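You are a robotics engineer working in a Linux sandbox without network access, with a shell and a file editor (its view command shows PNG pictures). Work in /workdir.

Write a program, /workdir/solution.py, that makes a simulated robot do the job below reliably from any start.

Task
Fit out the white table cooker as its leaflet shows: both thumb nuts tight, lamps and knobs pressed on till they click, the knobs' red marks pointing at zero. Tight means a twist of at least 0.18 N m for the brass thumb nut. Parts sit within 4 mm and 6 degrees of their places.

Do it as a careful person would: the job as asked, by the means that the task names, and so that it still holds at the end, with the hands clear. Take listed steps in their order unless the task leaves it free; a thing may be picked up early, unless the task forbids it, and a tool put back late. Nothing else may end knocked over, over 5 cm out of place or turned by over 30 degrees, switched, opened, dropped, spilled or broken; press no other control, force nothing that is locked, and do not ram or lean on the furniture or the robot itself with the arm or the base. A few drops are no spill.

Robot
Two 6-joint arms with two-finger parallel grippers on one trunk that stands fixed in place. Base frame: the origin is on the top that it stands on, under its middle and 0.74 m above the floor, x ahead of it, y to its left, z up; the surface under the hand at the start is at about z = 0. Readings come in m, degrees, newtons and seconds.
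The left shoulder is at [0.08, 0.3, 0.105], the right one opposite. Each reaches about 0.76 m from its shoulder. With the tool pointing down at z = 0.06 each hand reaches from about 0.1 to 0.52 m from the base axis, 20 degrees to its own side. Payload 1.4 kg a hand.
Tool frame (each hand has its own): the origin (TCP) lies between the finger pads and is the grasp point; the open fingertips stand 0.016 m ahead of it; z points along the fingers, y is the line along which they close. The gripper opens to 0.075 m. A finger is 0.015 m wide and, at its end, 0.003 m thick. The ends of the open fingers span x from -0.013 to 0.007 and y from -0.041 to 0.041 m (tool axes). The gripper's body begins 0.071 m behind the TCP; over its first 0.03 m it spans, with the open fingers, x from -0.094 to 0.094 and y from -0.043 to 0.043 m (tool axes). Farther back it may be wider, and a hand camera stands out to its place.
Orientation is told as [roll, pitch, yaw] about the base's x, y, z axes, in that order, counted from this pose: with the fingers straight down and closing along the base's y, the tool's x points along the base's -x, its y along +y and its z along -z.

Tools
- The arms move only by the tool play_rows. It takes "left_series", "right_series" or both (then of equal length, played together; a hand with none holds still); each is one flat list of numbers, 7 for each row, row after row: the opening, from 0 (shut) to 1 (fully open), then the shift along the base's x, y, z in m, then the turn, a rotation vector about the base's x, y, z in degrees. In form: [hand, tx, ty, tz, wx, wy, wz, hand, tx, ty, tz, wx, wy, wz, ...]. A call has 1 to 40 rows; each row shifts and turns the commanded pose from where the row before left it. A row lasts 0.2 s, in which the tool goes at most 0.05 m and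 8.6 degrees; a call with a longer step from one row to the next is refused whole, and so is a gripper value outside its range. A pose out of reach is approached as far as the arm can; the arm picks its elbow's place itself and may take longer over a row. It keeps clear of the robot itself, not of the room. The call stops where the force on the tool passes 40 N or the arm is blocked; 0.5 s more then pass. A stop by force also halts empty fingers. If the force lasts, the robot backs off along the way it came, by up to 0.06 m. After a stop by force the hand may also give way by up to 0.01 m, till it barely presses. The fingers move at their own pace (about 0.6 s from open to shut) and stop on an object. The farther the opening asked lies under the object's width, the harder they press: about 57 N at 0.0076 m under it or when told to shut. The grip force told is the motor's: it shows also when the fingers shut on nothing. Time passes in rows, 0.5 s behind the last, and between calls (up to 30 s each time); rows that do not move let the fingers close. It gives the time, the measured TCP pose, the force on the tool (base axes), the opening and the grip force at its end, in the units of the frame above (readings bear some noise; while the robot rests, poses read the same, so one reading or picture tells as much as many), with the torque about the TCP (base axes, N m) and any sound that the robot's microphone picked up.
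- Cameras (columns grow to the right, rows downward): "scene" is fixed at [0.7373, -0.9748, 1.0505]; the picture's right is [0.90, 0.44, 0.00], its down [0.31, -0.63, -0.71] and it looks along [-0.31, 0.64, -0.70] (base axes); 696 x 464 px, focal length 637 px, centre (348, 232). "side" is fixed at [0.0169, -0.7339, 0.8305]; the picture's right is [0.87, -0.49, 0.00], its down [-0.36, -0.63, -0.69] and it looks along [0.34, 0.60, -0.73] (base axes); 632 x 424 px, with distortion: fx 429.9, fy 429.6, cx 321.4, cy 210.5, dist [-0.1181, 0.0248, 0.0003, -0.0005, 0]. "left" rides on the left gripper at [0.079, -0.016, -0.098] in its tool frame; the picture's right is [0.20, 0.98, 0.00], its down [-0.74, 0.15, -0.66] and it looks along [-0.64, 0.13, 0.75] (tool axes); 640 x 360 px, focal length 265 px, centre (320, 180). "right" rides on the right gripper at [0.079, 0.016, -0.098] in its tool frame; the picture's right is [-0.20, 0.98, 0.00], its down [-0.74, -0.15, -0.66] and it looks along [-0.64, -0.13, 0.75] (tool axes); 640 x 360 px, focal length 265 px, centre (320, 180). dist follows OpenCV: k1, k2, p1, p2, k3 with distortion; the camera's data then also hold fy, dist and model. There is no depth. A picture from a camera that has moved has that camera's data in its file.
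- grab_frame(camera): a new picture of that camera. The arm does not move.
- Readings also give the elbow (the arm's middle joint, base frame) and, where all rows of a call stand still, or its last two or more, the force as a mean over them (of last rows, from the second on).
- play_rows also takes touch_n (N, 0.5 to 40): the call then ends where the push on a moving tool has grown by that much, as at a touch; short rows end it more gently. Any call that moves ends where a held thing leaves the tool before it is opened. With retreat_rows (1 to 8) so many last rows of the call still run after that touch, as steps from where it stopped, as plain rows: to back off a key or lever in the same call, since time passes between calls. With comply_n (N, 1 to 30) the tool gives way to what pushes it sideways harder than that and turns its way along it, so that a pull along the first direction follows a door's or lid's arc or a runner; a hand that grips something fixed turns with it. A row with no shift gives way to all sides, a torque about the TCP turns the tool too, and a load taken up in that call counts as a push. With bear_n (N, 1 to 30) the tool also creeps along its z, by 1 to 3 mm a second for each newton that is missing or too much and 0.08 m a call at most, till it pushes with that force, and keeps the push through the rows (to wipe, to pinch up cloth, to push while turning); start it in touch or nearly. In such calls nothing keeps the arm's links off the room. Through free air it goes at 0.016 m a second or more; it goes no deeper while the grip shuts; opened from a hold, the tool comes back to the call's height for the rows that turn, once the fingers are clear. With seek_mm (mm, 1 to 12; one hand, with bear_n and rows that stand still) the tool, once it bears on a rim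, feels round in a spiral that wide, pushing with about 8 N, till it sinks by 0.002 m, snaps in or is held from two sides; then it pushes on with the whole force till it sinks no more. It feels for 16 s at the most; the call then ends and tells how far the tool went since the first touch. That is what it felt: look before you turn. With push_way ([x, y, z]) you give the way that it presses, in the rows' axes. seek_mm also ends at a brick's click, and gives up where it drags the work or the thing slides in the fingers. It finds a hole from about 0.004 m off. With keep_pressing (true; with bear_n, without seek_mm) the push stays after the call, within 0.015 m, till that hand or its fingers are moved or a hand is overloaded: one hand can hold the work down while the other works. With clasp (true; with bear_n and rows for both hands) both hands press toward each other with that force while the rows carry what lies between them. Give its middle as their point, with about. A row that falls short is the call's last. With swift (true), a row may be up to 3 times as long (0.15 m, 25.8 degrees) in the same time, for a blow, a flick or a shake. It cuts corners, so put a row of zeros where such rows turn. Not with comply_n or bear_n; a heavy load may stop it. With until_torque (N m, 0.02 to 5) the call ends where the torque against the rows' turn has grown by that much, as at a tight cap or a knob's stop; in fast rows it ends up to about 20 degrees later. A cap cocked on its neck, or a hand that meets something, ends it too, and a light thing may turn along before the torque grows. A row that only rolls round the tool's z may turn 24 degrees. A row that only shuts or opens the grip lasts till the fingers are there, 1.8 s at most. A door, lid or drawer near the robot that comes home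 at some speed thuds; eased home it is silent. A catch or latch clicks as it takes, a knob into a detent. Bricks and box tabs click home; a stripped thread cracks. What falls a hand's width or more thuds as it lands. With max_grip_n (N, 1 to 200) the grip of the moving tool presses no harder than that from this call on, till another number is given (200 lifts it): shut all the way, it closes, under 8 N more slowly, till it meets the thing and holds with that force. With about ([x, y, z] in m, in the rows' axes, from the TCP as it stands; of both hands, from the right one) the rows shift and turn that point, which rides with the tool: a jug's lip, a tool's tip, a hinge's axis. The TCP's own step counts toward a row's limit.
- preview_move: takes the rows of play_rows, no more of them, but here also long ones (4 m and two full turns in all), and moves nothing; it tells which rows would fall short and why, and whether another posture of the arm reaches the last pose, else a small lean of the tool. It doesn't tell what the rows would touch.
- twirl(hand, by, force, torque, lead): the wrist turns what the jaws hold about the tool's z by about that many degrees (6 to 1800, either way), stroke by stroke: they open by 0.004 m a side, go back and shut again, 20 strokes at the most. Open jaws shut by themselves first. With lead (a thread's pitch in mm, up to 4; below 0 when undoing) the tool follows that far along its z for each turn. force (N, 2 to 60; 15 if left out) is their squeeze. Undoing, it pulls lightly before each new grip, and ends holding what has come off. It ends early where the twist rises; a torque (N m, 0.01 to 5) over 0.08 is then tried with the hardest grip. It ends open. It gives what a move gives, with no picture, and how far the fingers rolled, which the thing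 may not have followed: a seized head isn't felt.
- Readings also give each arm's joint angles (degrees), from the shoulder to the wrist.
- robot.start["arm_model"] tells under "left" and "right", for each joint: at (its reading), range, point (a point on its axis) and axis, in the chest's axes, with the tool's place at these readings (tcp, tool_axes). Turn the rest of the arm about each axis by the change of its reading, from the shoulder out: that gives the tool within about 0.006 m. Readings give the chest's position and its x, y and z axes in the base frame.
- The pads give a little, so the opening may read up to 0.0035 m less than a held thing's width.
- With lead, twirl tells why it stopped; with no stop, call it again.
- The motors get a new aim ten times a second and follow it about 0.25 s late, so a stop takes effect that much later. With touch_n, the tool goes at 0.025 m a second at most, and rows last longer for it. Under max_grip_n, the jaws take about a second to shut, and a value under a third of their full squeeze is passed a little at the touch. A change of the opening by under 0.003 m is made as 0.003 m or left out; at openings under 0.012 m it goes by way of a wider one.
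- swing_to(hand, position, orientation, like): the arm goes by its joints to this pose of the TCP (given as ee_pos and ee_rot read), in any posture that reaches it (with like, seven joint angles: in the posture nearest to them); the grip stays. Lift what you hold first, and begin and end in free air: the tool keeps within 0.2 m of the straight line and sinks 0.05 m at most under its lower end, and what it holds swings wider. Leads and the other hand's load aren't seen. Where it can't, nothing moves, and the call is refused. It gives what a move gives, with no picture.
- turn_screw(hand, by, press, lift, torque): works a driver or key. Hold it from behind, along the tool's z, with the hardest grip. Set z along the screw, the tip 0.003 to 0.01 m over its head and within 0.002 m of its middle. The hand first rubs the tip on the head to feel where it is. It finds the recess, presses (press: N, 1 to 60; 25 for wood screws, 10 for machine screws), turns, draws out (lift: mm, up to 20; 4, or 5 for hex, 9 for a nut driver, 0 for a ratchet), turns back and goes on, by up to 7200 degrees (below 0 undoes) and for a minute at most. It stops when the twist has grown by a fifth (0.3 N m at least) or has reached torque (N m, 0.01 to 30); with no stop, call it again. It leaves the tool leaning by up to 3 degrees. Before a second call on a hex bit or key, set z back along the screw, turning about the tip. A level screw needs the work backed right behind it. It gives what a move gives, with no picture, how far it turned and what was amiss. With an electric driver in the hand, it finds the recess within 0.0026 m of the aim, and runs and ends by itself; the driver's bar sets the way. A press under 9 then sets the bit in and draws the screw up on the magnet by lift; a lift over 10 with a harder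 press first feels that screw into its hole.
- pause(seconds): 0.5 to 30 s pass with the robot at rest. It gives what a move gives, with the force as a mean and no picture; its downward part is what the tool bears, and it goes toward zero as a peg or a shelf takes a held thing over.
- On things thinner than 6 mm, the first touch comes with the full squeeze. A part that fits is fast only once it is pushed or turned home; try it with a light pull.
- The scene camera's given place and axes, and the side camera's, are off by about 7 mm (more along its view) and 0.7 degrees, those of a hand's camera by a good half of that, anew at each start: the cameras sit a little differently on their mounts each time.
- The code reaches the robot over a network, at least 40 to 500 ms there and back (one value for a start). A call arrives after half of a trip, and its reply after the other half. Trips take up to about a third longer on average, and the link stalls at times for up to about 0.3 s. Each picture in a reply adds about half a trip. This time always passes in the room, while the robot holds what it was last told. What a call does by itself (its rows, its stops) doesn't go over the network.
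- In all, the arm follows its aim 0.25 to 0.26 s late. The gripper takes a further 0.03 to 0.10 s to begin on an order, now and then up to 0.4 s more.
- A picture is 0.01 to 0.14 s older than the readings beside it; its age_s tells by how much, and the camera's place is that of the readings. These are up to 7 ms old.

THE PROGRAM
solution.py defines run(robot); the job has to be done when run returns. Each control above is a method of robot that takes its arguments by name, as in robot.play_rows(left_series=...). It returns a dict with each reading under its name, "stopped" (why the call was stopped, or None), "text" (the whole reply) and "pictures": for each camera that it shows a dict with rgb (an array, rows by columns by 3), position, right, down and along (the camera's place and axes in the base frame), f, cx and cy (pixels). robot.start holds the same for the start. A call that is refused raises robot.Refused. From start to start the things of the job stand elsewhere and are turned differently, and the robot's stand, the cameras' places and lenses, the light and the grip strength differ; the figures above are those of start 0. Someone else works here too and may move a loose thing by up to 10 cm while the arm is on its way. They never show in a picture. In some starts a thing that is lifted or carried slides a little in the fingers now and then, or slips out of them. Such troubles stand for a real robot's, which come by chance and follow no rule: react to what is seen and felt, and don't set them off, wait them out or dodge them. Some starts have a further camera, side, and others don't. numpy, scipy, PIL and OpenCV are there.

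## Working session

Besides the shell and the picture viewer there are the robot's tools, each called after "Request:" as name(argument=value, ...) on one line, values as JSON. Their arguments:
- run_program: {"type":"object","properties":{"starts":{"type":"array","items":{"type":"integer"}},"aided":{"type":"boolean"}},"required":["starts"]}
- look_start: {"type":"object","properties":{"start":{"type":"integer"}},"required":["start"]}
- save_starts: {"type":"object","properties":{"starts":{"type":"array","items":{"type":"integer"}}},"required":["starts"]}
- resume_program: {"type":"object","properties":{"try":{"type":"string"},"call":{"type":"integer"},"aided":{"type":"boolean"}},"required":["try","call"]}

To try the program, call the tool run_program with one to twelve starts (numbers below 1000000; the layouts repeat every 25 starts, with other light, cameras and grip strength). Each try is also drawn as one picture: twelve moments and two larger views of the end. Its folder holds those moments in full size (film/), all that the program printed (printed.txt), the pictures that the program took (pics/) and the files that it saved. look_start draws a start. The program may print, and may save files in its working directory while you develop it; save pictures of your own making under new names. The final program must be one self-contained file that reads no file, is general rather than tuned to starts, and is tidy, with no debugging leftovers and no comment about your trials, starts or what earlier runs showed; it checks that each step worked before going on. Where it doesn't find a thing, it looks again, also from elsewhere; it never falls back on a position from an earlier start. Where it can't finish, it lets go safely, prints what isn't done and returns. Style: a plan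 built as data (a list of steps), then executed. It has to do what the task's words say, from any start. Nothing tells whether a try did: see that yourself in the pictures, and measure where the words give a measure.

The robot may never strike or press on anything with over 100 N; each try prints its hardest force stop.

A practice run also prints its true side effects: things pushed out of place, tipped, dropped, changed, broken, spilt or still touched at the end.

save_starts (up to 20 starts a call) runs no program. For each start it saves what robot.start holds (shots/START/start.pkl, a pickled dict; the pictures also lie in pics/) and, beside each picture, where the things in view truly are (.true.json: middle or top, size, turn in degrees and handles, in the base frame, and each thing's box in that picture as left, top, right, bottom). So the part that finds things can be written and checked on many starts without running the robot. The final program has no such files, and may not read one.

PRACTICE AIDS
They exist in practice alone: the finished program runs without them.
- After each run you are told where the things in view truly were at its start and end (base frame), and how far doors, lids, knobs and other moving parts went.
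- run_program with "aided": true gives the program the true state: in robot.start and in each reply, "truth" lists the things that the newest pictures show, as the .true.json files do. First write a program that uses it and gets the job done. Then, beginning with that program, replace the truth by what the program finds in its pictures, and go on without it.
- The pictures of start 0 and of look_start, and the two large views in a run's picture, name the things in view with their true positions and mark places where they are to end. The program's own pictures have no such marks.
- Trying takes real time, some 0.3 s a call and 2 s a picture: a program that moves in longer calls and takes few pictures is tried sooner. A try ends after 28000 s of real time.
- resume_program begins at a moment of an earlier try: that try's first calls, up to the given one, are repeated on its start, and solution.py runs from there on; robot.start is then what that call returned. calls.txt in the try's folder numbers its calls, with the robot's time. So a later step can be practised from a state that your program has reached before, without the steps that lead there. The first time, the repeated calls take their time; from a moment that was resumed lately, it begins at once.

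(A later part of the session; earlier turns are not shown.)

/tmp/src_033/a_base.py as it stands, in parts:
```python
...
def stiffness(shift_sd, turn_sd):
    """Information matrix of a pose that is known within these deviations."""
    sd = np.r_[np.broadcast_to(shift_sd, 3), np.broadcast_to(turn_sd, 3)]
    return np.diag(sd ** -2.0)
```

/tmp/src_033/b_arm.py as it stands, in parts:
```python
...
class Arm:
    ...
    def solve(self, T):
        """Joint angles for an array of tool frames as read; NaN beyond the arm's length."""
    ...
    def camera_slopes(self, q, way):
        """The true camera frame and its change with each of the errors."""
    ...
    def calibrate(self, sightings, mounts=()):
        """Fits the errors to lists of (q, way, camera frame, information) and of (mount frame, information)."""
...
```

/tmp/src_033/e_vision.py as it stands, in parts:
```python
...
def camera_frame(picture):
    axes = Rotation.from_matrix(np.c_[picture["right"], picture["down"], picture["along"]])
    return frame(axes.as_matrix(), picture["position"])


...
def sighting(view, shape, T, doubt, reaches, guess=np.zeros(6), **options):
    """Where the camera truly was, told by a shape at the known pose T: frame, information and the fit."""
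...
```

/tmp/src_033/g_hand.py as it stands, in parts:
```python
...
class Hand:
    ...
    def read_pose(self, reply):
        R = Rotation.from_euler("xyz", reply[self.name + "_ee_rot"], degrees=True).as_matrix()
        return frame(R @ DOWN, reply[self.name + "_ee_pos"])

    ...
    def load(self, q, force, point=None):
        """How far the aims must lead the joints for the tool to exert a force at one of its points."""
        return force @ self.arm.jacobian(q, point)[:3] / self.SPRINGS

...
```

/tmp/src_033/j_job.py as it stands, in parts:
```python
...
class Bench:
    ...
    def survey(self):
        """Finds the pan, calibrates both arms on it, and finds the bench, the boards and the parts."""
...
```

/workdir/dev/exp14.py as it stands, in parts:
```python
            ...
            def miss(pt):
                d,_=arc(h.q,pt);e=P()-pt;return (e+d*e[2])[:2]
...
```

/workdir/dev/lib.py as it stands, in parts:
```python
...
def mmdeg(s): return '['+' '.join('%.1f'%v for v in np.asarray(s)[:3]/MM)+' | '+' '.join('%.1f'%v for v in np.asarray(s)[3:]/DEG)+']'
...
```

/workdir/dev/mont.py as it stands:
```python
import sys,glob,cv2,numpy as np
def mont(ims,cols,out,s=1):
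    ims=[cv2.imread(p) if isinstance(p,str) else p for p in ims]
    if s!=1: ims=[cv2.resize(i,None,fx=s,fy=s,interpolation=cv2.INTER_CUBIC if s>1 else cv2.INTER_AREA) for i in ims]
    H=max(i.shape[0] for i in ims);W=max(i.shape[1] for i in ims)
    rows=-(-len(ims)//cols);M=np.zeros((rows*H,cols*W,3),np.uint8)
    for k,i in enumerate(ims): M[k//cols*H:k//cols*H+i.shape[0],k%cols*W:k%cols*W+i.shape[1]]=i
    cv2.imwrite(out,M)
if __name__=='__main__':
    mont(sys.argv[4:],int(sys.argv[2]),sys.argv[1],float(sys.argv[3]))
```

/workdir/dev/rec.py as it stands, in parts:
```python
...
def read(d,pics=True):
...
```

View /workdir/v/c0.png

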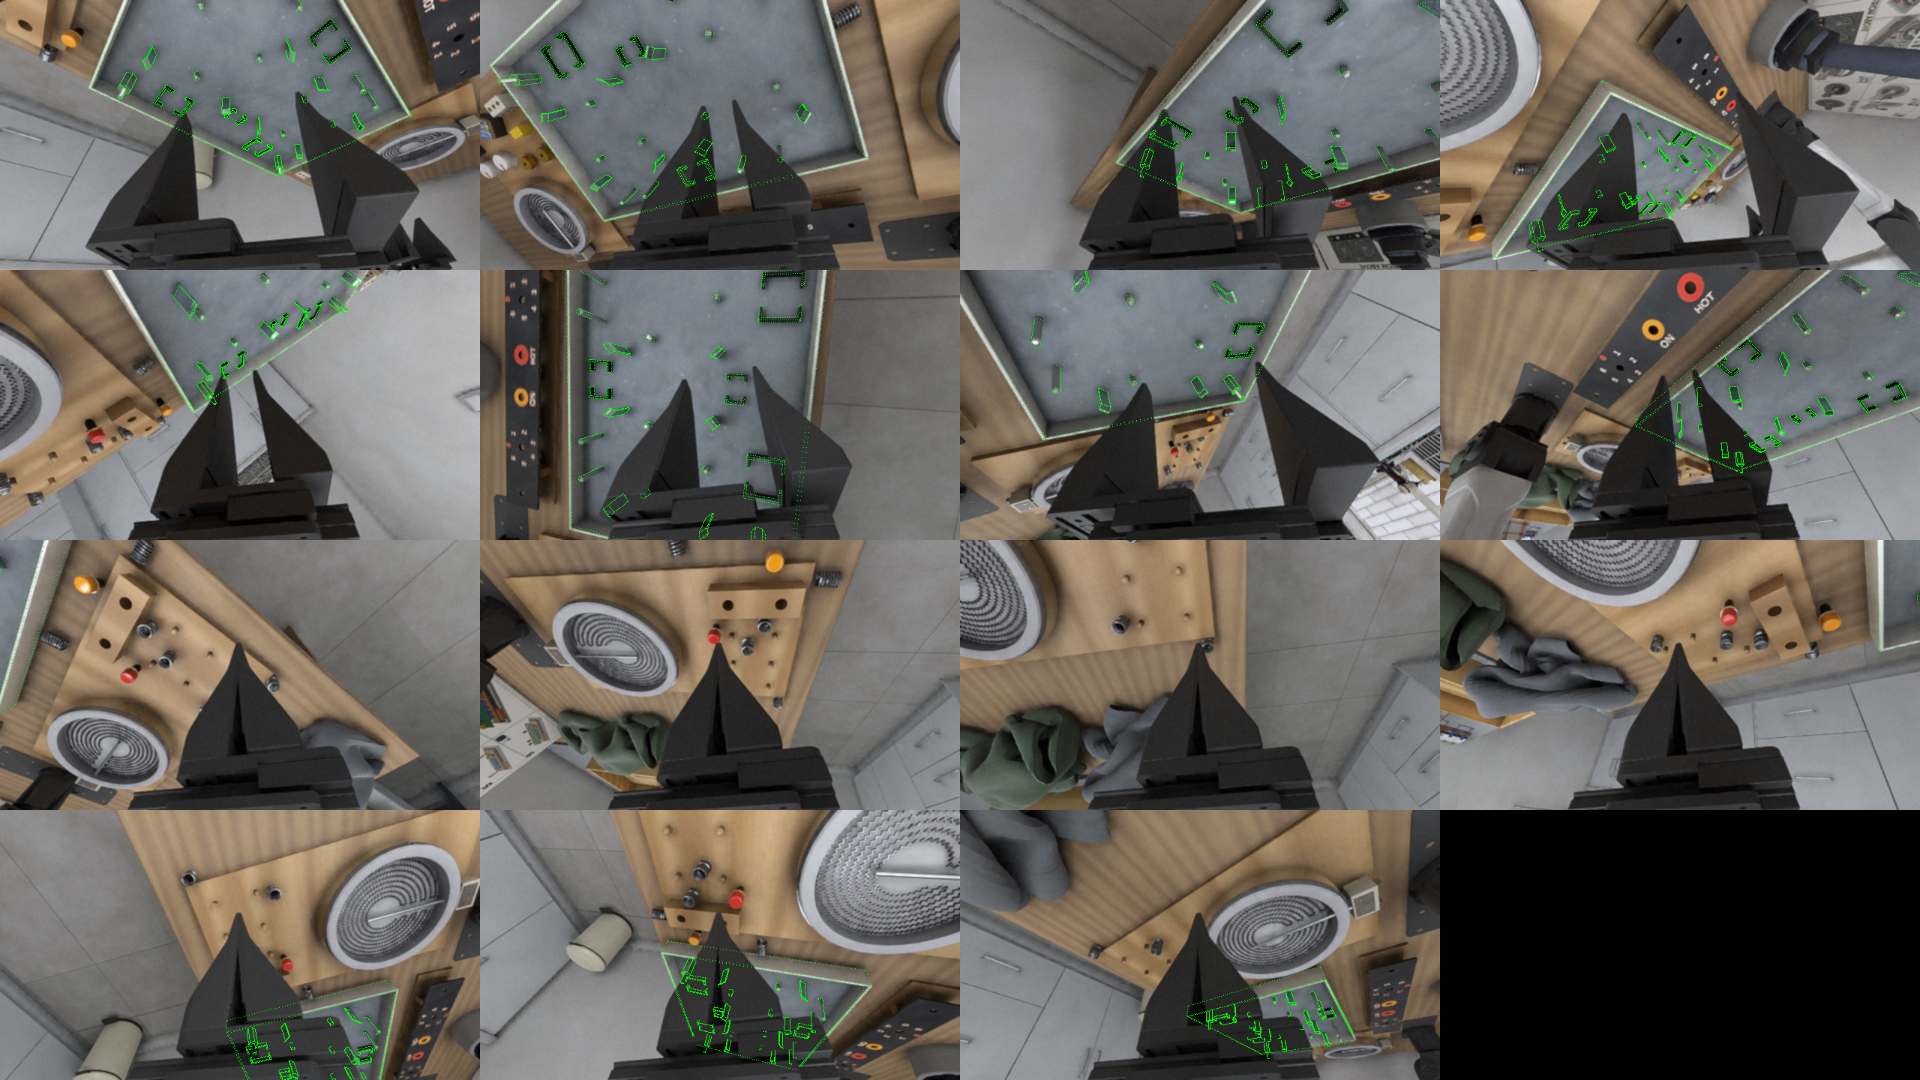

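```bash
cd /workdir; cat > dev/r32.py <<'EOF'
# leave-one-out on a survey's sightings
from lib import *
import lib,rec
d=glob.glob('runs/'+sys.argv[1])[0]
fixed,views,_=pickle.load(open(d+'/survey.pkl','rb'));pan=fixed[0][1]
np.set_printoptions(precision=2,suppress=True,linewidth=200)
side=int(sys.argv[2])
V=[v for v in views if v.arm.side==side];arm=V[0].arm
doubt=np.linalg.inv(stiffness(4*MM,1*DEG));S=[]
for v in V:
    seen,info,fit=sighting(v,PAN.shape,pan,doubt,(8,5,3,2,2))
    if fit.count>60 and fit.support>.65: S.append((v.q,v.way,seen,info))
mount=[(arm.mount,stiffness(.5*MM,.2*DEG))]
def chi(s):
    g=gap(s[2],arm.camera_slopes(s[0],s[1])[0]);return g@s[3]@g
for k in range(-1,len(S)):
    arm.calibrate([s for j,s in enumerate(S) if j!=k],mount)
    print(k,np.array([chi(s) for s in S]).round(),'prior',np.sum(((arm.error-arm.TYPICAL)/arm.SPREAD)**2).round(),k>=0 and mmdeg(gap(S[k][2],arm.camera_slopes(*S[k][:2])[0])))
L=rec.read(d,False)
for i in map(int,sys.argv[3:]): print(L[i][2]['text'][-900:]);print(np.reshape(L[i][1].get('right_series',L[i][1].get('left_series')),(-1,7)))
EOF
python3 dev/r32.py 033_start171 -1 9 11
```

```text
-1 [144. 129. 459.  58. 828. 461. 424. 330. 265.  33.] prior 340.0 False
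0 [9354.  175.  477.   59.  569.  380.  496.  297.  167.   63.] prior 306.0 [2.9 -1.5 2.1 | 0.8 0.1 0.1]
1 [  126. 18461.   250.    60.   730.   390.   186.   167.   110.    63.] prior 415.0 [-0.7 -0.4 -2.2 | -0.2 0.6 0.1]
2 [   70.    30. 41466.    18.    42.     5.    37.     3.     9.    30.] prior 37.0 [-4.4 -2.5 -8.8 | -1.0 1.1 -0.1]
3 [155. 116. 454. 252. 842. 442. 429. 317. 253.  43.] prior 342.0 [2.1 -0.9 -3.5 | 0.4 0.1 0.3]
4 [  95.  183.  249.   33. 2944.  339.  304.  186.  152.   32.] prior 397.0 [5.3 -0.1 -2.2 | 0.1 0.1 -0.3]
5 [  122.    37.   177.    51.   491. 11098.   290.   333.   197.   147.] prior 316.0 [-7.3 -1.9 5.8 | 0.8 -1.0 -0.1]
6 [ 163.   27.  226.   93.  868.  461. 2288.  243.  126.   37.] prior 383.0 [-1.1 -5.1 3.2 | 1.2 -0.5 0.3]
7 [ 191.   64.  314.   93.  667.  605.  237. 4155.  203.   49.] prior 260.0 [-0.9 -1.0 0.3 | 1.0 -0.3 -0.0]
8 [   41.    47.   340.    54.   435.   408.   121.    88. 12653.   143.] prior 194.0 [0.2 3.5 -2.9 | 1.1 0.5 0.6]
9 [142. 130. 465.  61. 825. 463. 426. 329. 251.  38.] prior 344.0 [0.8 -0.1 -1.7 | 0.2 0.2 -0.2]
t: 18.9
left_ee_pos: [0.3176, 0.3942, 0.149]
left_ee_rot: [0.2, -2.5, 19.8]
left_contact_force: [0.2, -0.2, 0.2]
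left_moment: [0.0, -0.02, 0.01]
left_grip_width: 0.0751
left_grip_force: 0.1
left_joint angles: [-19.9, 8.0, 0.0, 90.3, 79.2, 90.2, -0.1]
left_elbow: [0.1131, 0.319, 0.366]
right_ee_pos: [0.4947, -0.0256, 0.1165]
right_ee_rot: [-13.9, -8.0, 137.3]
right_contact_force: [-3.2, -1.6, -1.3]
right_moment: [0.04, -0.12, 0.02]
right_grip_width: 0.0456
right_grip_force: 0.0
right_joint angles: [33.5, 46.8, 0.0, 41.0, 80.4, 79.1, -101.7]
right_elbow: [0.2368, -0.1828, 0.286]
right joints allow a turn about the tool's z of: [10.0, -10.0]
chest position: [0.0002, 0.0, 0.1051]
chest axes: [[1.0, 0.0, 0.0], [0.0, 1.0, 0.0], [0.0, 0.0, 1.0]]
[[ 0.6   0.01  0.01  0.    0.25  2.59 -1.61]
 [ 0.6   0.02  0.02  0.01  1.1   3.38 -2.23]
 [ 0.6   0.03  0.02  0.01  1.6   4.36 -3.03]
 [ 0.6   0.03  0.02  0.    1.91  4.59 -3.38]
 [ 0.6   0.03  0.01 -0.01  2.19  4.68 -3.65]
 [ 0.6   0.03  0.   -0.01  2.    3.86 -3.18]
 [ 0.6   0.02 -0.   -0.01  1.48  2.66 -2.28]
 [ 0.6   0.01 -0.   -0.01  0.89  1.52 -1.34]
 [ 0.6   0.   -0.   -0.    0.26  0.43 -0.39]]
t: 20.2
left_ee_pos: [0.3176, 0.3942, 0.149]
left_ee_rot: [0.2, -2.5, 19.8]
left_contact_force: [0.8, 0.9, -0.3]
left_moment: [0.0, -0.03, 0.0]
left_grip_width: 0.0751
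left_grip_force: 0.1
left_joint angles: [-19.9, 7.9, 0.0, 90.3, 79.2, 90.2, -0.1]
left_elbow: [0.113, 0.3189, 0.367]
right_ee_pos: [0.5165, -0.0113, 0.1365]
right_ee_rot: [-20.0, -6.6, 138.1]
right_contact_force: [-2.1, -0.1, -1.3]
right_moment: [0.13, -0.2, 0.03]
right_grip_width: 0.0751
right_grip_force: 0.0
right_joint angles: [33.4, 49.1, 0.0, 34.0, 78.9, 79.0, -101.7]
right_elbow: [0.243, -0.1791, 0.278]
right joints allow a turn about the tool's z of: [0.0, -10.0]
chest position: [0.0002, 0.0, 0.1051]
chest axes: [[1.0, 0.0, 0.0], [0.0, 1.0, 0.0], [0.0, 0.0, 1.0]]
[[ 1.    0.    0.    0.01 -0.29  0.42  0.02]
 [ 1.    0.    0.    0.    0.   -0.01  0.01]]
```

```bash
cd /workdir; cat > dev/r33.py <<'EOF'
from lib import *
import lib,rec
d=glob.glob('runs/'+sys.argv[1])[0]
job,_=pickle.load(open(d+'/ck_00.pkl','rb'));h=job.hands[0]
for e in h.log[:6]: print((e[0]/DEG).round(1),'miss',(e[1]/DEG).round(2),'bias',(e[2]/DEG).round(2))
L=rec.read(d,False)
for i in (6,8,10,14,16):
    r=L[i-1][2];p=L[i][2]['pictures']['right'];q=h.arm.solve(h.read_pose(r));q2=h.arm.solve(camera_frame(p)@inv(h.arm.mount_drawn))
    print(i,(q/DEG).round(2),((q2-q)/DEG).round(2),r['right_joint angles'],p['age_s'],list(L[i][2].keys()),L[i][2].get('text'))
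print(L[0][2]['arm_model']['right'])
EOF
python3 dev/r33.py 033_start171
```

```text
[-20.   8.   0. -10.  -0.   0.] miss [-0.04  0.05 -0.02 -0.13  0.08 -0.56] bias [0. 0. 0. 0. 0. 0.]
[ 41.9   4.5  -1.9 -17.8   2.1   9.2] miss [0.06 0.13 0.23 0.23 0.06 0.57] bias [-0.01  0.02 -0.01 -0.04  0.03 -0.34]
[ 53.6 -12.1  32.  -41.8 -15.1 109.1] miss [-0.12  0.22 -0.14 -0.13  0.05  0.03] bias [0.01 0.06 0.07 0.04 0.05 0.01]
[ 33.4  47.2 -50.9  -6.5  11.  101.9] miss [-0.08  0.39 -1.95  3.18  0.1   0.2 ] bias [-0.04  0.14  0.02 -0.01  0.07  0.02]
[ 33.5  50.5 -59.2  -3.1  10.9 101.7] miss [ 0.04  1.26 -2.94  7.87 -0.15 -0.03] bias [0. 0. 0. 0. 0. 0.]
[  9.5 -16.4  30.8  -2.9  33.1  50.1] miss [-0.03  0.34 -0.09 -0.24  0.09  0.06] bias [0. 0. 0. 0. 0. 0.]
6 [ 41.88   4.36  -2.1  -18.04   2.07   8.68] [-0.01 -0.15  0.22 -0.07  0.09 -0.09] [41.9, 4.4, 0.0, 87.9, 72.0, 87.9, -8.6] 0.018 ['stopped', 'text', 'taken', 'pictures'] taken
8 [ 53.72 -12.34  32.15 -41.64 -15.11 109.08] [ 0.06 -0.08  0.12  0.15  0.06 -0.09] [53.7, -12.3, 0.0, 122.2, 48.3, 105.1, -109.1] 0.031 ['stopped', 'text', 'taken', 'pictures'] taken
10 [ 33.48  46.78 -48.92  -9.67  10.87 101.71] [-0.03  0.08 -0.28  0.3   0.08  0.01] [33.5, 46.8, 0.0, 41.0, 80.4, 79.1, -101.7] 0.03 ['stopped', 'text', 'taken', 'pictures'] taken
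14 [  9.55 -16.71  30.86  -2.63  32.99  50.04] [-0.04 -0.05  0.14  0.07  0.06 -0.23] [9.5, -16.7, 0.0, 120.9, 87.4, 57.0, -50.1] 0.042 ['stopped', 'text', 'taken', 'pictures'] taken
16 [  8.76 -41.4   50.61 -53.56  28.38 -18.99] [-0.06 -0.11  0.12  0.    0.06 -0.05] [8.8, -41.4, 0.0, 140.7, 36.4, 61.7, 19.1] 0.015 ['stopped', 'text', 'taken', 'pictures'] taken
{'at': [0.49, 25.19, 0.0, 73.72, 81.6, 89.53, 0.64], 'range': [[-148.0, 173.0], [-88.0, 118.0], [0.0, 0.0], [2.0, 175.0], [-88.0, 88.0], [2.0, 178.0], [-118.0, 118.0]], 'point': [[0.06, -0.3, -0.0409], [0.08, -0.2998, 0.0], [0.08, -0.2998, 0.0], [0.1923, -0.2989, 0.2389], [0.4437, -0.2967, 0.2603], [0.4825, -0.2964, 0.1859], [0.4427, -0.2965, 0.151]], 'axis': [[0.0, 0.0, 1.0], [-0.0085, 1.0, 0.0], [0.0, 0.0, 0.0], [-0.0085, 1.0, 0.0], [-0.0085, 1.0, 0.0], [-0.9999, -0.0085, 0.0088], [-0.0089, 0.0082, -0.9999]], 'slides': [False, False, False, False, False, False, False], 'tcp': [0.3976, -0.2953, 0.0204], 'tool_axes': [[-1.0, 0.0027, 0.0089], [0.0028, 1.0, 0.0081], [-0.0089, 0.0082, -0.9999]]}
```

```bash
cd /workdir; cat > dev/r34.py <<'EOF'
from lib import *
np.set_printoptions(precision=1,suppress=True,linewidth=200)
A=[]
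for d in sorted(glob.glob('runs/02[4-9]_*')+glob.glob('runs/03[023]_*')):
    try: job,_=pickle.load(open(d+'/ck_end.pkl','rb'))
    except Exception: continue
    for h in job.hands:
        for k,e in enumerate(h.log):
            if e[4]==math.inf: A.append((d[5:],h.name,k,e[0]/DEG,e[1]/DEG))
print(len(A));pickle.dump(A,open('/tmp/miss.pkl','wb'))
M=np.array([np.abs(a[4]).max() for a in A]);print([(t,int((M>t).sum())) for t in (.8,1,1.5,2,3)])
for k in np.argsort(-M)[:40]: print(*A[k])
print('near')
for a in A:
    q=a[3]
    if q[3]>-10 and abs(q[5])>80 and q[2]<-35: print(*a)
EOF
python3 dev/r34.py
```

```text
10549
[(0.8, 1501), (1, 784), (1.5, 187), (2, 59), (3, 14)]
028_start142 right 177 [ 23.   31.  -20.1 -12.6 -21.  -96.7] [ -54.1  -25.1   26.4    5.9  -45.1 -178.5]
032_start165 right 51 [-106.4    2.    56.2  -26.3   33.6  -44. ] [ -0.4   7.2   3.9 -10.2  -0.    0.4]
032_start165 right 52 [-106.6    2.1   56.1  -26.2   33.8  -44. ] [ -0.2   6.3   3.8 -10.    0.2   0. ]
032_start165 right 53 [-106.6    2.1   56.1  -26.2   33.8  -44. ] [-0.1  6.4  3.8 -9.8  0.1  0.1]
028_start134 left 154 [  54.7   10.7    5.2  -17.4    2.  -111.4] [ 1.3  1.3 -0.6 -8.7  1.1 -8.8]
033_start171 right 93 [ 12.3  46.6 -46.   -5.6   7.7 -82.8] [-0.3  0.   0.   3.9  0.6  0.2]
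026_start121 right 216 [ 36.4  50.  -48.   -5.8  18.9 106.8] [-0.3  0.9 -1.3  3.8  0.3  0.1]
025_start129 left 43 [ 26.6  46.5 -41.2 -10.4  15.6  82.7] [ 0.2  2.4 -3.7  1.2 -0.8 -0.1]
032_start163 left 42 [-44.1  55.9 -52.  -26.2 -22.  -39.4] [ 0.2  1.3 -3.4  1.5  0.2 -0.5]
028_start131 left 93 [19.8  7.9 -0.1 -9.9  0.1 -0. ] [-0.1  0.2 -3.2  0.1 -0.6  0.7]
033_start171 right 3 [ 33.4  47.2 -50.9  -6.5  11.  101.9] [-0.1  0.4 -2.   3.2  0.1  0.2]
024_start116 left 161 [-27.5  53.4 -55.2   1.4  -1.4   0.7] [ 0.1  0.8 -1.5  3.1 -0.1  0. ]
024_start118 right 156 [-85.9  49.  -32.9 -20.3  23.1 -97.6] [ 0.5  2.1 -0.5 -0.4 -3.1  0.1]
030_start131 left 24 [  0.1  29.6  -8.  -20.7  -0.3  91.2] [ 0.1 -2.2  3.  -1.9 -0.5 -0. ]
024_start118 right 127 [-86.9  50.8 -36.3 -17.   23.4 -96.3] [ 0.4  0.6  2.2 -1.6 -2.9  0. ]
032_start167 right 211 [  31.9   48.5  -45.   -12.5   12.4 -104.9] [ 0.  -1.8  2.8 -1.6 -0.1  0.1]
032_start166 left 300 [-28.7  45.2 -44.5  -6.9  -6.6 110.6] [ 0.3  1.5 -2.7  0.9 -0.1 -0.3]
032_start167 right 76 [-17.9  47.4 -42.   -6.   12.1 109.2] [0.  0.2 0.1 2.6 0.1 0. ]
024_start111 left 146 [-43.2  51.8 -51.4 -30.8 -16.4 -24.3] [-0.  -0.3  2.6 -2.  -0.1  0.3]
025_start129 left 34 [-46.6  51.2 -46.1 -22.3  16.8  42.6] [-0.1 -1.4  2.5 -1.6  0.2  0. ]
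024_start110 right 34 [ 51.5  57.1 -57.3  -9.7   4.5  21.6] [-0.   1.3 -2.5  1.5 -0.1  0.2]
025_start122 right 171 [ 35.2  30.4 -11.2 -48.3 -20.4 -69.3] [-0.1 -1.   2.5 -2.   0.3  0.5]
025_start124 left 52 [ 20.6  41.6 -34.1 -24.3   1.9  34.8] [-0.2 -0.3  0.  -2.5  0.5 -0. ]
024_start117 right 10 [-10.7  42.7 -38.5  -5.8  12.8 -73.6] [-0.2  0.2 -0.2  2.4  0.2  0.1]
024_start109 right 169 [ 38.6  40.3 -38.1  -5.3  -3.   59.8] [ 0.   1.1 -2.4  1.1  0.  -0.1]
033_start171 right 85 [ 11.8  45.4 -44.9  -6.7   7.7 -82.6] [-0.1  0.7 -0.9  2.3  0.5  0.2]
024_start113 right 149 [  27.3   36.5  -17.2  -30.    28.3 -103.3] [-0.2 -1.   1.9 -2.3  0.2 -0.5]
033_start171 left 111 [ 16.7  24.4  14.8 -12.3 -19.3  39.6] [ 0.  -2.   2.3 -1.3 -0.4 -0.1]
033_start175 right 149 [ 33.   29.4 -17.2 -14.2   0.2 106.6] [ 0.1 -1.   2.3 -1.1 -0.3  0.3]
032_start160 left 119 [-16.2  23.3  -5.1 -18.7   0.5 115.6] [ 0.1  2.  -2.3  2.  -0.8 -0.1]
030_start8 left 65 [-52.7  51.4 -43.4 -34.8  27.7  48.5] [ 0.   0.6 -2.3  1.   0.3 -0.2]
030_start131 left 41 [ 24.4  46.5 -39.  -15.4   6.2  50.8] [ 0.1 -1.4  2.3 -1.6 -0.3  0.3]
030_start131 left 20 [-44.7  47.2 -38.4 -13.2  -5.4 -43.8] [ 0.1  1.7 -2.3  1.2 -0.1  0.2]
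028_start131 left 309 [ -3.9 -10.5  29.5 -15.3   6.3 112.3] [ 1.6 -0.9  0.3 -0.5  0.5 -2.2]
033_start171 right 86 [   5.8   17.2    3.5  -34.7  -10.9 -104.5] [-0.2 -0.6  0.9 -2.2  0.   0. ]
025_start143 left 45 [  0.7  30.5  -7.2 -23.4  -2.1  33. ] [-0.1  0.6  2.  -2.2  0.2  0.1]
028_start131 left 281 [ -3.9 -10.5  29.5 -15.3   6.3 112.3] [ 2.  -0.5 -0.1 -0.3  0.5 -2.2]
033_start170 left 37 [-44.6  54.1 -48.9 -29.7 -22.  -41.1] [ 0.1  0.1 -2.2  0.3 -0.2  0.2]
033_start176 right 181 [-19.8   8.1  -0.   -9.9  -0.   -0. ] [-0.2  1.1 -2.2  1.5 -0.3  0.1]
024_start118 right 155 [-73.2  49.7 -48.9 -10.1 -12.8 -92.5] [-0.1 -1.   2.2 -0.8  0.1 -0.1]
near
024_start109 right 153 [  30.3   47.9  -42.7   -5.8   11.8 -108.4] [ 0.1 -0.   1.3 -1.1 -0.  -0.3]
024_start110 right 153 [  30.9   47.1  -42.7   -6.2   10.9 -107. ] [-0.   0.7  0.2 -0.2  0.  -0. ]
024_start111 left 25 [ -19.3   45.7  -39.2   -9.2   -2.3 -109.2] [-0.1 -0.4 -0.5  0.6 -0.1  0. ]
024_start111 left 37 [ -19.4   45.9  -39.2   -9.3   -2.3 -109.4] [ 0.1 -0.4  0.1  0.1 -0.1 -0.4]
024_start111 left 47 [ -19.7   45.6  -38.9   -9.4   -2.3 -109.2] [ 0.  -0.  -0.5  0.4  0.1 -0.3]
024_start112 right 4 [ 33.3  41.  -40.3  -7.3  11.  101.5] [-0.1  0.6 -1.1  0.6  0.2  0. ]
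024_start112 right 65 [ -8.4  45.5 -38.2  -5.6  12.8 100.2] [ 0.1  0.1  0.2 -0.3 -0.4 -0.1]
024_start113 left 152 [-37.3  57.1 -56.7  -9.8 -21.3 116.9] [ 0.   0.4 -1.4  0.8 -0.4 -0.3]
024_start114 right 56 [  0.9  44.4 -36.8  -6.7  11.3  91.4] [ 0.  -0.1  0.4 -0.2 -0.  -0.1]
024_start118 right 125 [-72.4  44.4 -37.8  -6.4  12.7 111.2] [-0.   0.5 -1.5  0.6  0.   0.1]
024_start118 right 126 [-72.1  44.2 -37.8  -6.4  12.9 111.2] [ 0.1  0.1 -0.3  0.3 -0.1 -0.2]
024_start118 right 135 [-72.3  44.5 -38.3  -6.2  12.7 111.4] [-0.1 -0.3  0.6 -0.4  0.3  0. ]
024_start118 right 136 [-72.3  44.5 -38.3  -6.2  12.9 111.4] [ 0.2 -0.2  0.2  0.1  0.2 -0.1]
024_start118 right 144 [-72.9  44.4 -37.8  -6.3  12.7 111.7] [-0.  -1.7 -1.   1.3  0.2  0.2]
024_start118 right 145 [-72.6  44.2 -37.8  -6.3  12.7 111.7] [ 0.  -0.4 -0.3  0.2 -0.1 -0.2]
024_start118 right 153 [-71.   45.4 -39.9  -5.8  12.7 110. ] [ 0.2  0.   0.2 -0.4 -0.  -0.4]
024_start118 right 154 [-71.3  45.6 -39.9  -5.8  12.9 110. ] [-0.  -0.1  0.5 -0.3  0.2  0.1]
024_start118 right 164 [-73.1  50.5 -50.7  -9.4 -12.7 -92.3] [-0.  -0.2 -0.3  0.  -0.1 -0.1]
024_start118 right 165 [-71.1  46.4 -41.4  -5.1  12.7 110.2] [-0.1  0.  -0.5  0.   0.   0.2]
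024_start118 right 166 [-71.1  46.3 -41.4  -5.1  12.9 110.2] [ 0.1  0.  -0.4  0.1  0.2  0. ]
024_start118 right 172 [-66.1  52.6 -56.7  -5.3  -3.7 -87.5] [-0.   0.4 -0.8  0.4  0.1  0.2]
025_start119 right 4 [ 35.4  44.2 -46.1  -4.6  10.7  99.5] [ 0.2 -0.3  0.9 -0.7 -0.  -0.4]
025_start119 right 149 [ 38.1  44.7 -37.3  -8.   18.8 105.7] [ 0.   0.4 -0.1 -0.2  0.1  0.3]
025_start119 left 2 [ -39.6   46.2  -51.2   -6.1    1.6 -108.1] [ 0.   0.5 -0.8  0.2  0.2  0.1]
025_start122 right 169 [ 37.   46.9 -41.4  -6.1  17.7 105.6] [ 0.   0.3 -0.2  0.3 -0.1  0. ]
025_start123 left 2 [ -40.6   47.9  -55.6   -5.8    0.8 -114.3] [-0.1  0.5 -0.9  0.5 -0.2  0. ]
025_start124 right 4 [ 35.   40.6 -39.6  -8.8   8.4 100.5] [ 0.1  0.7 -0.7  0.5 -0.   0.1]
025_start124 right 99 [ 70.2  51.3 -47.8  -7.8  -8.4 -86.8] [-0.4  0.6 -1.2  0.7  0.3  0.3]
025_start126 left 153 [ -50.2   52.5  -51.6   -5.9   14.5 -116.4] [ 0.1  1.7 -1.3  0.5  0.2  0.3]
025_start130 right 174 [ -1.2  46.5 -40.   -6.2  13.6  93. ] [ 0.   0.4 -0.6  0.3 -0.1  0.2]
025_start143 right 170 [  30.    44.9  -38.4   -8.7   13.5 -109.4] [-0.1  0.3 -0.5  0.3  0.1  0.3]
025_start143 left 2 [ -40.9   49.2  -56.6   -5.5   -0.2 -108.7] [ 0.1 -0.3  0.7 -0.5 -0.1 -0.4]
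026_start121 right 216 [ 36.4  50.  -48.   -5.8  18.9 106.8] [-0.3  0.9 -1.3  3.8  0.3  0.1]
027_start143 left 2 [ -40.9   49.2  -56.6   -5.5   -0.2 -108.7] [ 0.1 -0.3  0.7 -0.5 -0.1 -0.4]
028_start131 right 3 [ 34.2  40.2 -38.3  -9.6  10.7 101. ] [-0.3  0.3 -0.2 -0.1  0.2  0.2]
028_start133 right 236 [ 36.7  47.  -41.6  -6.7  17.7 106.3] [ 0.1 -0.6  1.2 -1.   0.  -0.7]
028_start134 right 210 [ 45.5  45.3 -40.7  -5.4  -5.1 116.4] [ 0.2  0.5 -0.9  0.3 -0.4 -0.1]
028_start135 right 158 [  30.7   45.9  -40.4   -7.7   11.3 -107.3] [-0.2  0.8 -0.3  0.   0.1  0.3]
028_start135 left 5 [-53.7  49.4 -55.6  -2.   18.6  80.7] [ 0.1  0.7 -0.9  0.2 -0.1  0. ]
028_start136 right 113 [ 74.7  48.8 -40.6 -10.   -0.  100.5] [ 0.1 -0.1  0.5 -0.2 -0.1 -0.1]
028_start136 left 32 [ -18.3   45.3  -37.9   -9.7   -2.4 -110.9] [-0.   0.  -0.5  0.4 -0.2  0.2]
028_start142 right 75 [-17.4  46.9 -40.8  -6.3  11.6 109.3] [-0.1  0.5 -0.6  2.1  0.1  0.1]
028_start146 right 210 [ 24.3  43.2 -35.7  -6.7 -18.2 -80. ] [-0.   0.5 -0.6  0.8 -0.1  0.2]
030_start11 left 34 [ -18.3   45.7  -38.5   -9.5   -2.5 -109.3] [-0.  -0.1 -0.2 -0.1  0.   0.2]
030_start131 right 3 [ 34.2  40.2 -38.2  -9.7  10.7 101. ] [-0.1 -0.2  0.5 -0.6 -0.1  0. ]
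030_start8 left 38 [ -6.1  42.7 -35.8  -7.3  11.3  97.5] [-0.   0.2 -0.4  0.4  0.  -0.1]
030_start8 left 70 [ 23.2  46.9 -41.9  -8.5   9.   99.6] [-0.  -0.1  1.2 -0.3  0.2 -0.2]
032_start160 right 199 [  31.1   46.5  -41.6   -6.8   11.  -108.5] [ 0.2 -0.6  1.6 -1.4 -0.5 -0.4]
032_start161 right 159 [  30.4   46.5  -41.3  -10.    11.5 -108.4] [ 0.1 -1.3  1.5 -1.3 -0.1  0. ]
032_start164 right 57 [  1.2  44.6 -36.   -7.8  11.5  90. ] [-0.2 -0.1  0.3 -0.   0.4  0.2]
032_start164 right 58 [  1.2  44.7 -36.   -7.8  11.5  90. ] [0.  0.  0.2 0.1 0.2 0. ]
032_start164 left 72 [-36.6  43.1 -41.2  -7.1  14.1 114. ] [ 0.   1.2 -2.1  1.3 -0.1 -0.1]
032_start166 left 39 [-28.7  45.2 -44.5  -6.9  -6.6 110.6] [ 0.1  0.1 -0.1  0.1 -0.2 -0.2]
032_start166 left 67 [-28.7  45.2 -44.5  -6.9  -6.6 110.6] [ 0.1 -0.5  0.8 -0.5  0.1 -0. ]
032_start166 left 90 [-28.4  45.2 -44.3  -7.   -6.8 110.6] [-0.1  0.6 -0.5 -0.3 -0.1  0. ]
032_start166 left 118 [-28.7  45.2 -44.5  -6.9  -6.6 110.6] [-0.2  0.2 -0.2  0.2  0.2  0.3]
032_start166 left 137 [-28.7  45.2 -44.5  -6.9  -6.6 110.6] [ 0.   1.  -1.5  0.7 -0.1 -0.1]
032_start166 left 160 [-28.7  45.2 -44.5  -6.9  -6.6 110.6] [ 0.   0.4 -0.4 -0.2  0.1 -0. ]
032_start166 left 193 [-28.7  45.5 -44.5  -6.9  -6.6 110.6] [-0.   1.1 -1.9  1.2  0.2  0.1]
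032_start166 left 221 [-28.7  45.2 -44.5  -6.9  -6.6 110.6] [ 0.1  0.3 -0.4  0.  -0.  -0.2]
032_start166 left 249 [-28.4  45.2 -44.5  -6.9  -6.6 110.6] [ 0.2  0.6 -1.4  1.  -0.2 -0.2]
032_start166 left 277 [-28.7  45.2 -44.5  -6.9  -6.6 110.6] [ 0.4  0.4 -0.7  0.3 -0.5 -0.3]
032_start166 left 300 [-28.7  45.2 -44.5  -6.9  -6.6 110.6] [ 0.3  1.5 -2.7  0.9 -0.1 -0.3]
032_start166 left 328 [-28.7  45.2 -44.5  -6.9  -6.6 110.6] [-0.2  0.8 -0.8  0.2  0.2 -0.1]
032_start167 right 76 [-17.9  47.4 -42.   -6.   12.1 109.2] [0.  0.2 0.1 2.6 0.1 0. ]
032_start168 right 4 [ 32.4  44.6 -47.   -2.   12.6 102. ] [-0.2  0.3 -0.8  0.5  0.2  0.1]
033_start165 right 3 [ 23.3  40.2 -38.1  -5.1 -13.8  87.4] [ 0.1 -0.4  0.5 -0.4 -0.  -0.1]
033_start171 right 3 [ 33.4  47.2 -50.9  -6.5  11.  101.9] [-0.1  0.4 -2.   3.2  0.1  0.2]
033_start171 right 85 [ 11.8  45.4 -44.9  -6.7   7.7 -82.6] [-0.1  0.7 -0.9  2.3  0.5  0.2]
033_start171 right 93 [ 12.3  46.6 -46.   -5.6   7.7 -82.8] [-0.3  0.   0.   3.9  0.6  0.2]
033_start174 right 3 [ 35.3  41.2 -40.3  -8.8   8.7 100.6] [-0.1  0.2 -0.1 -0.1  0.3  0.2]
033_start174 left 6 [-55.2  47.1 -50.8  -4.7  20.1  86.6] [-0.3 -0.1  0.4 -0.2  0.   0. ]
033_start175 right 138 [ 37.3  46.  -40.4  -7.9  18.4 105.2] [ 0.3  0.4  0.1 -0.2 -0.1 -0.4]
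033_start175 right 144 [  33.3   47.5  -45.4   -6.6    6.  -111.6] [-0.  -0.6  1.  -0.9  0.1  0.1]
033_start176 left 8 [-16.5  47.  -51.4  -4.1   5.8 112.4] [ 0.  -0.1  0.1 -0.2  0.1 -0.1]
033_start176 left 165 [ -50.1   51.2  -49.    -7.6   14.8 -114.3] [ 0.1 -0.4  1.7 -0.9  0.2 -0.1]
```

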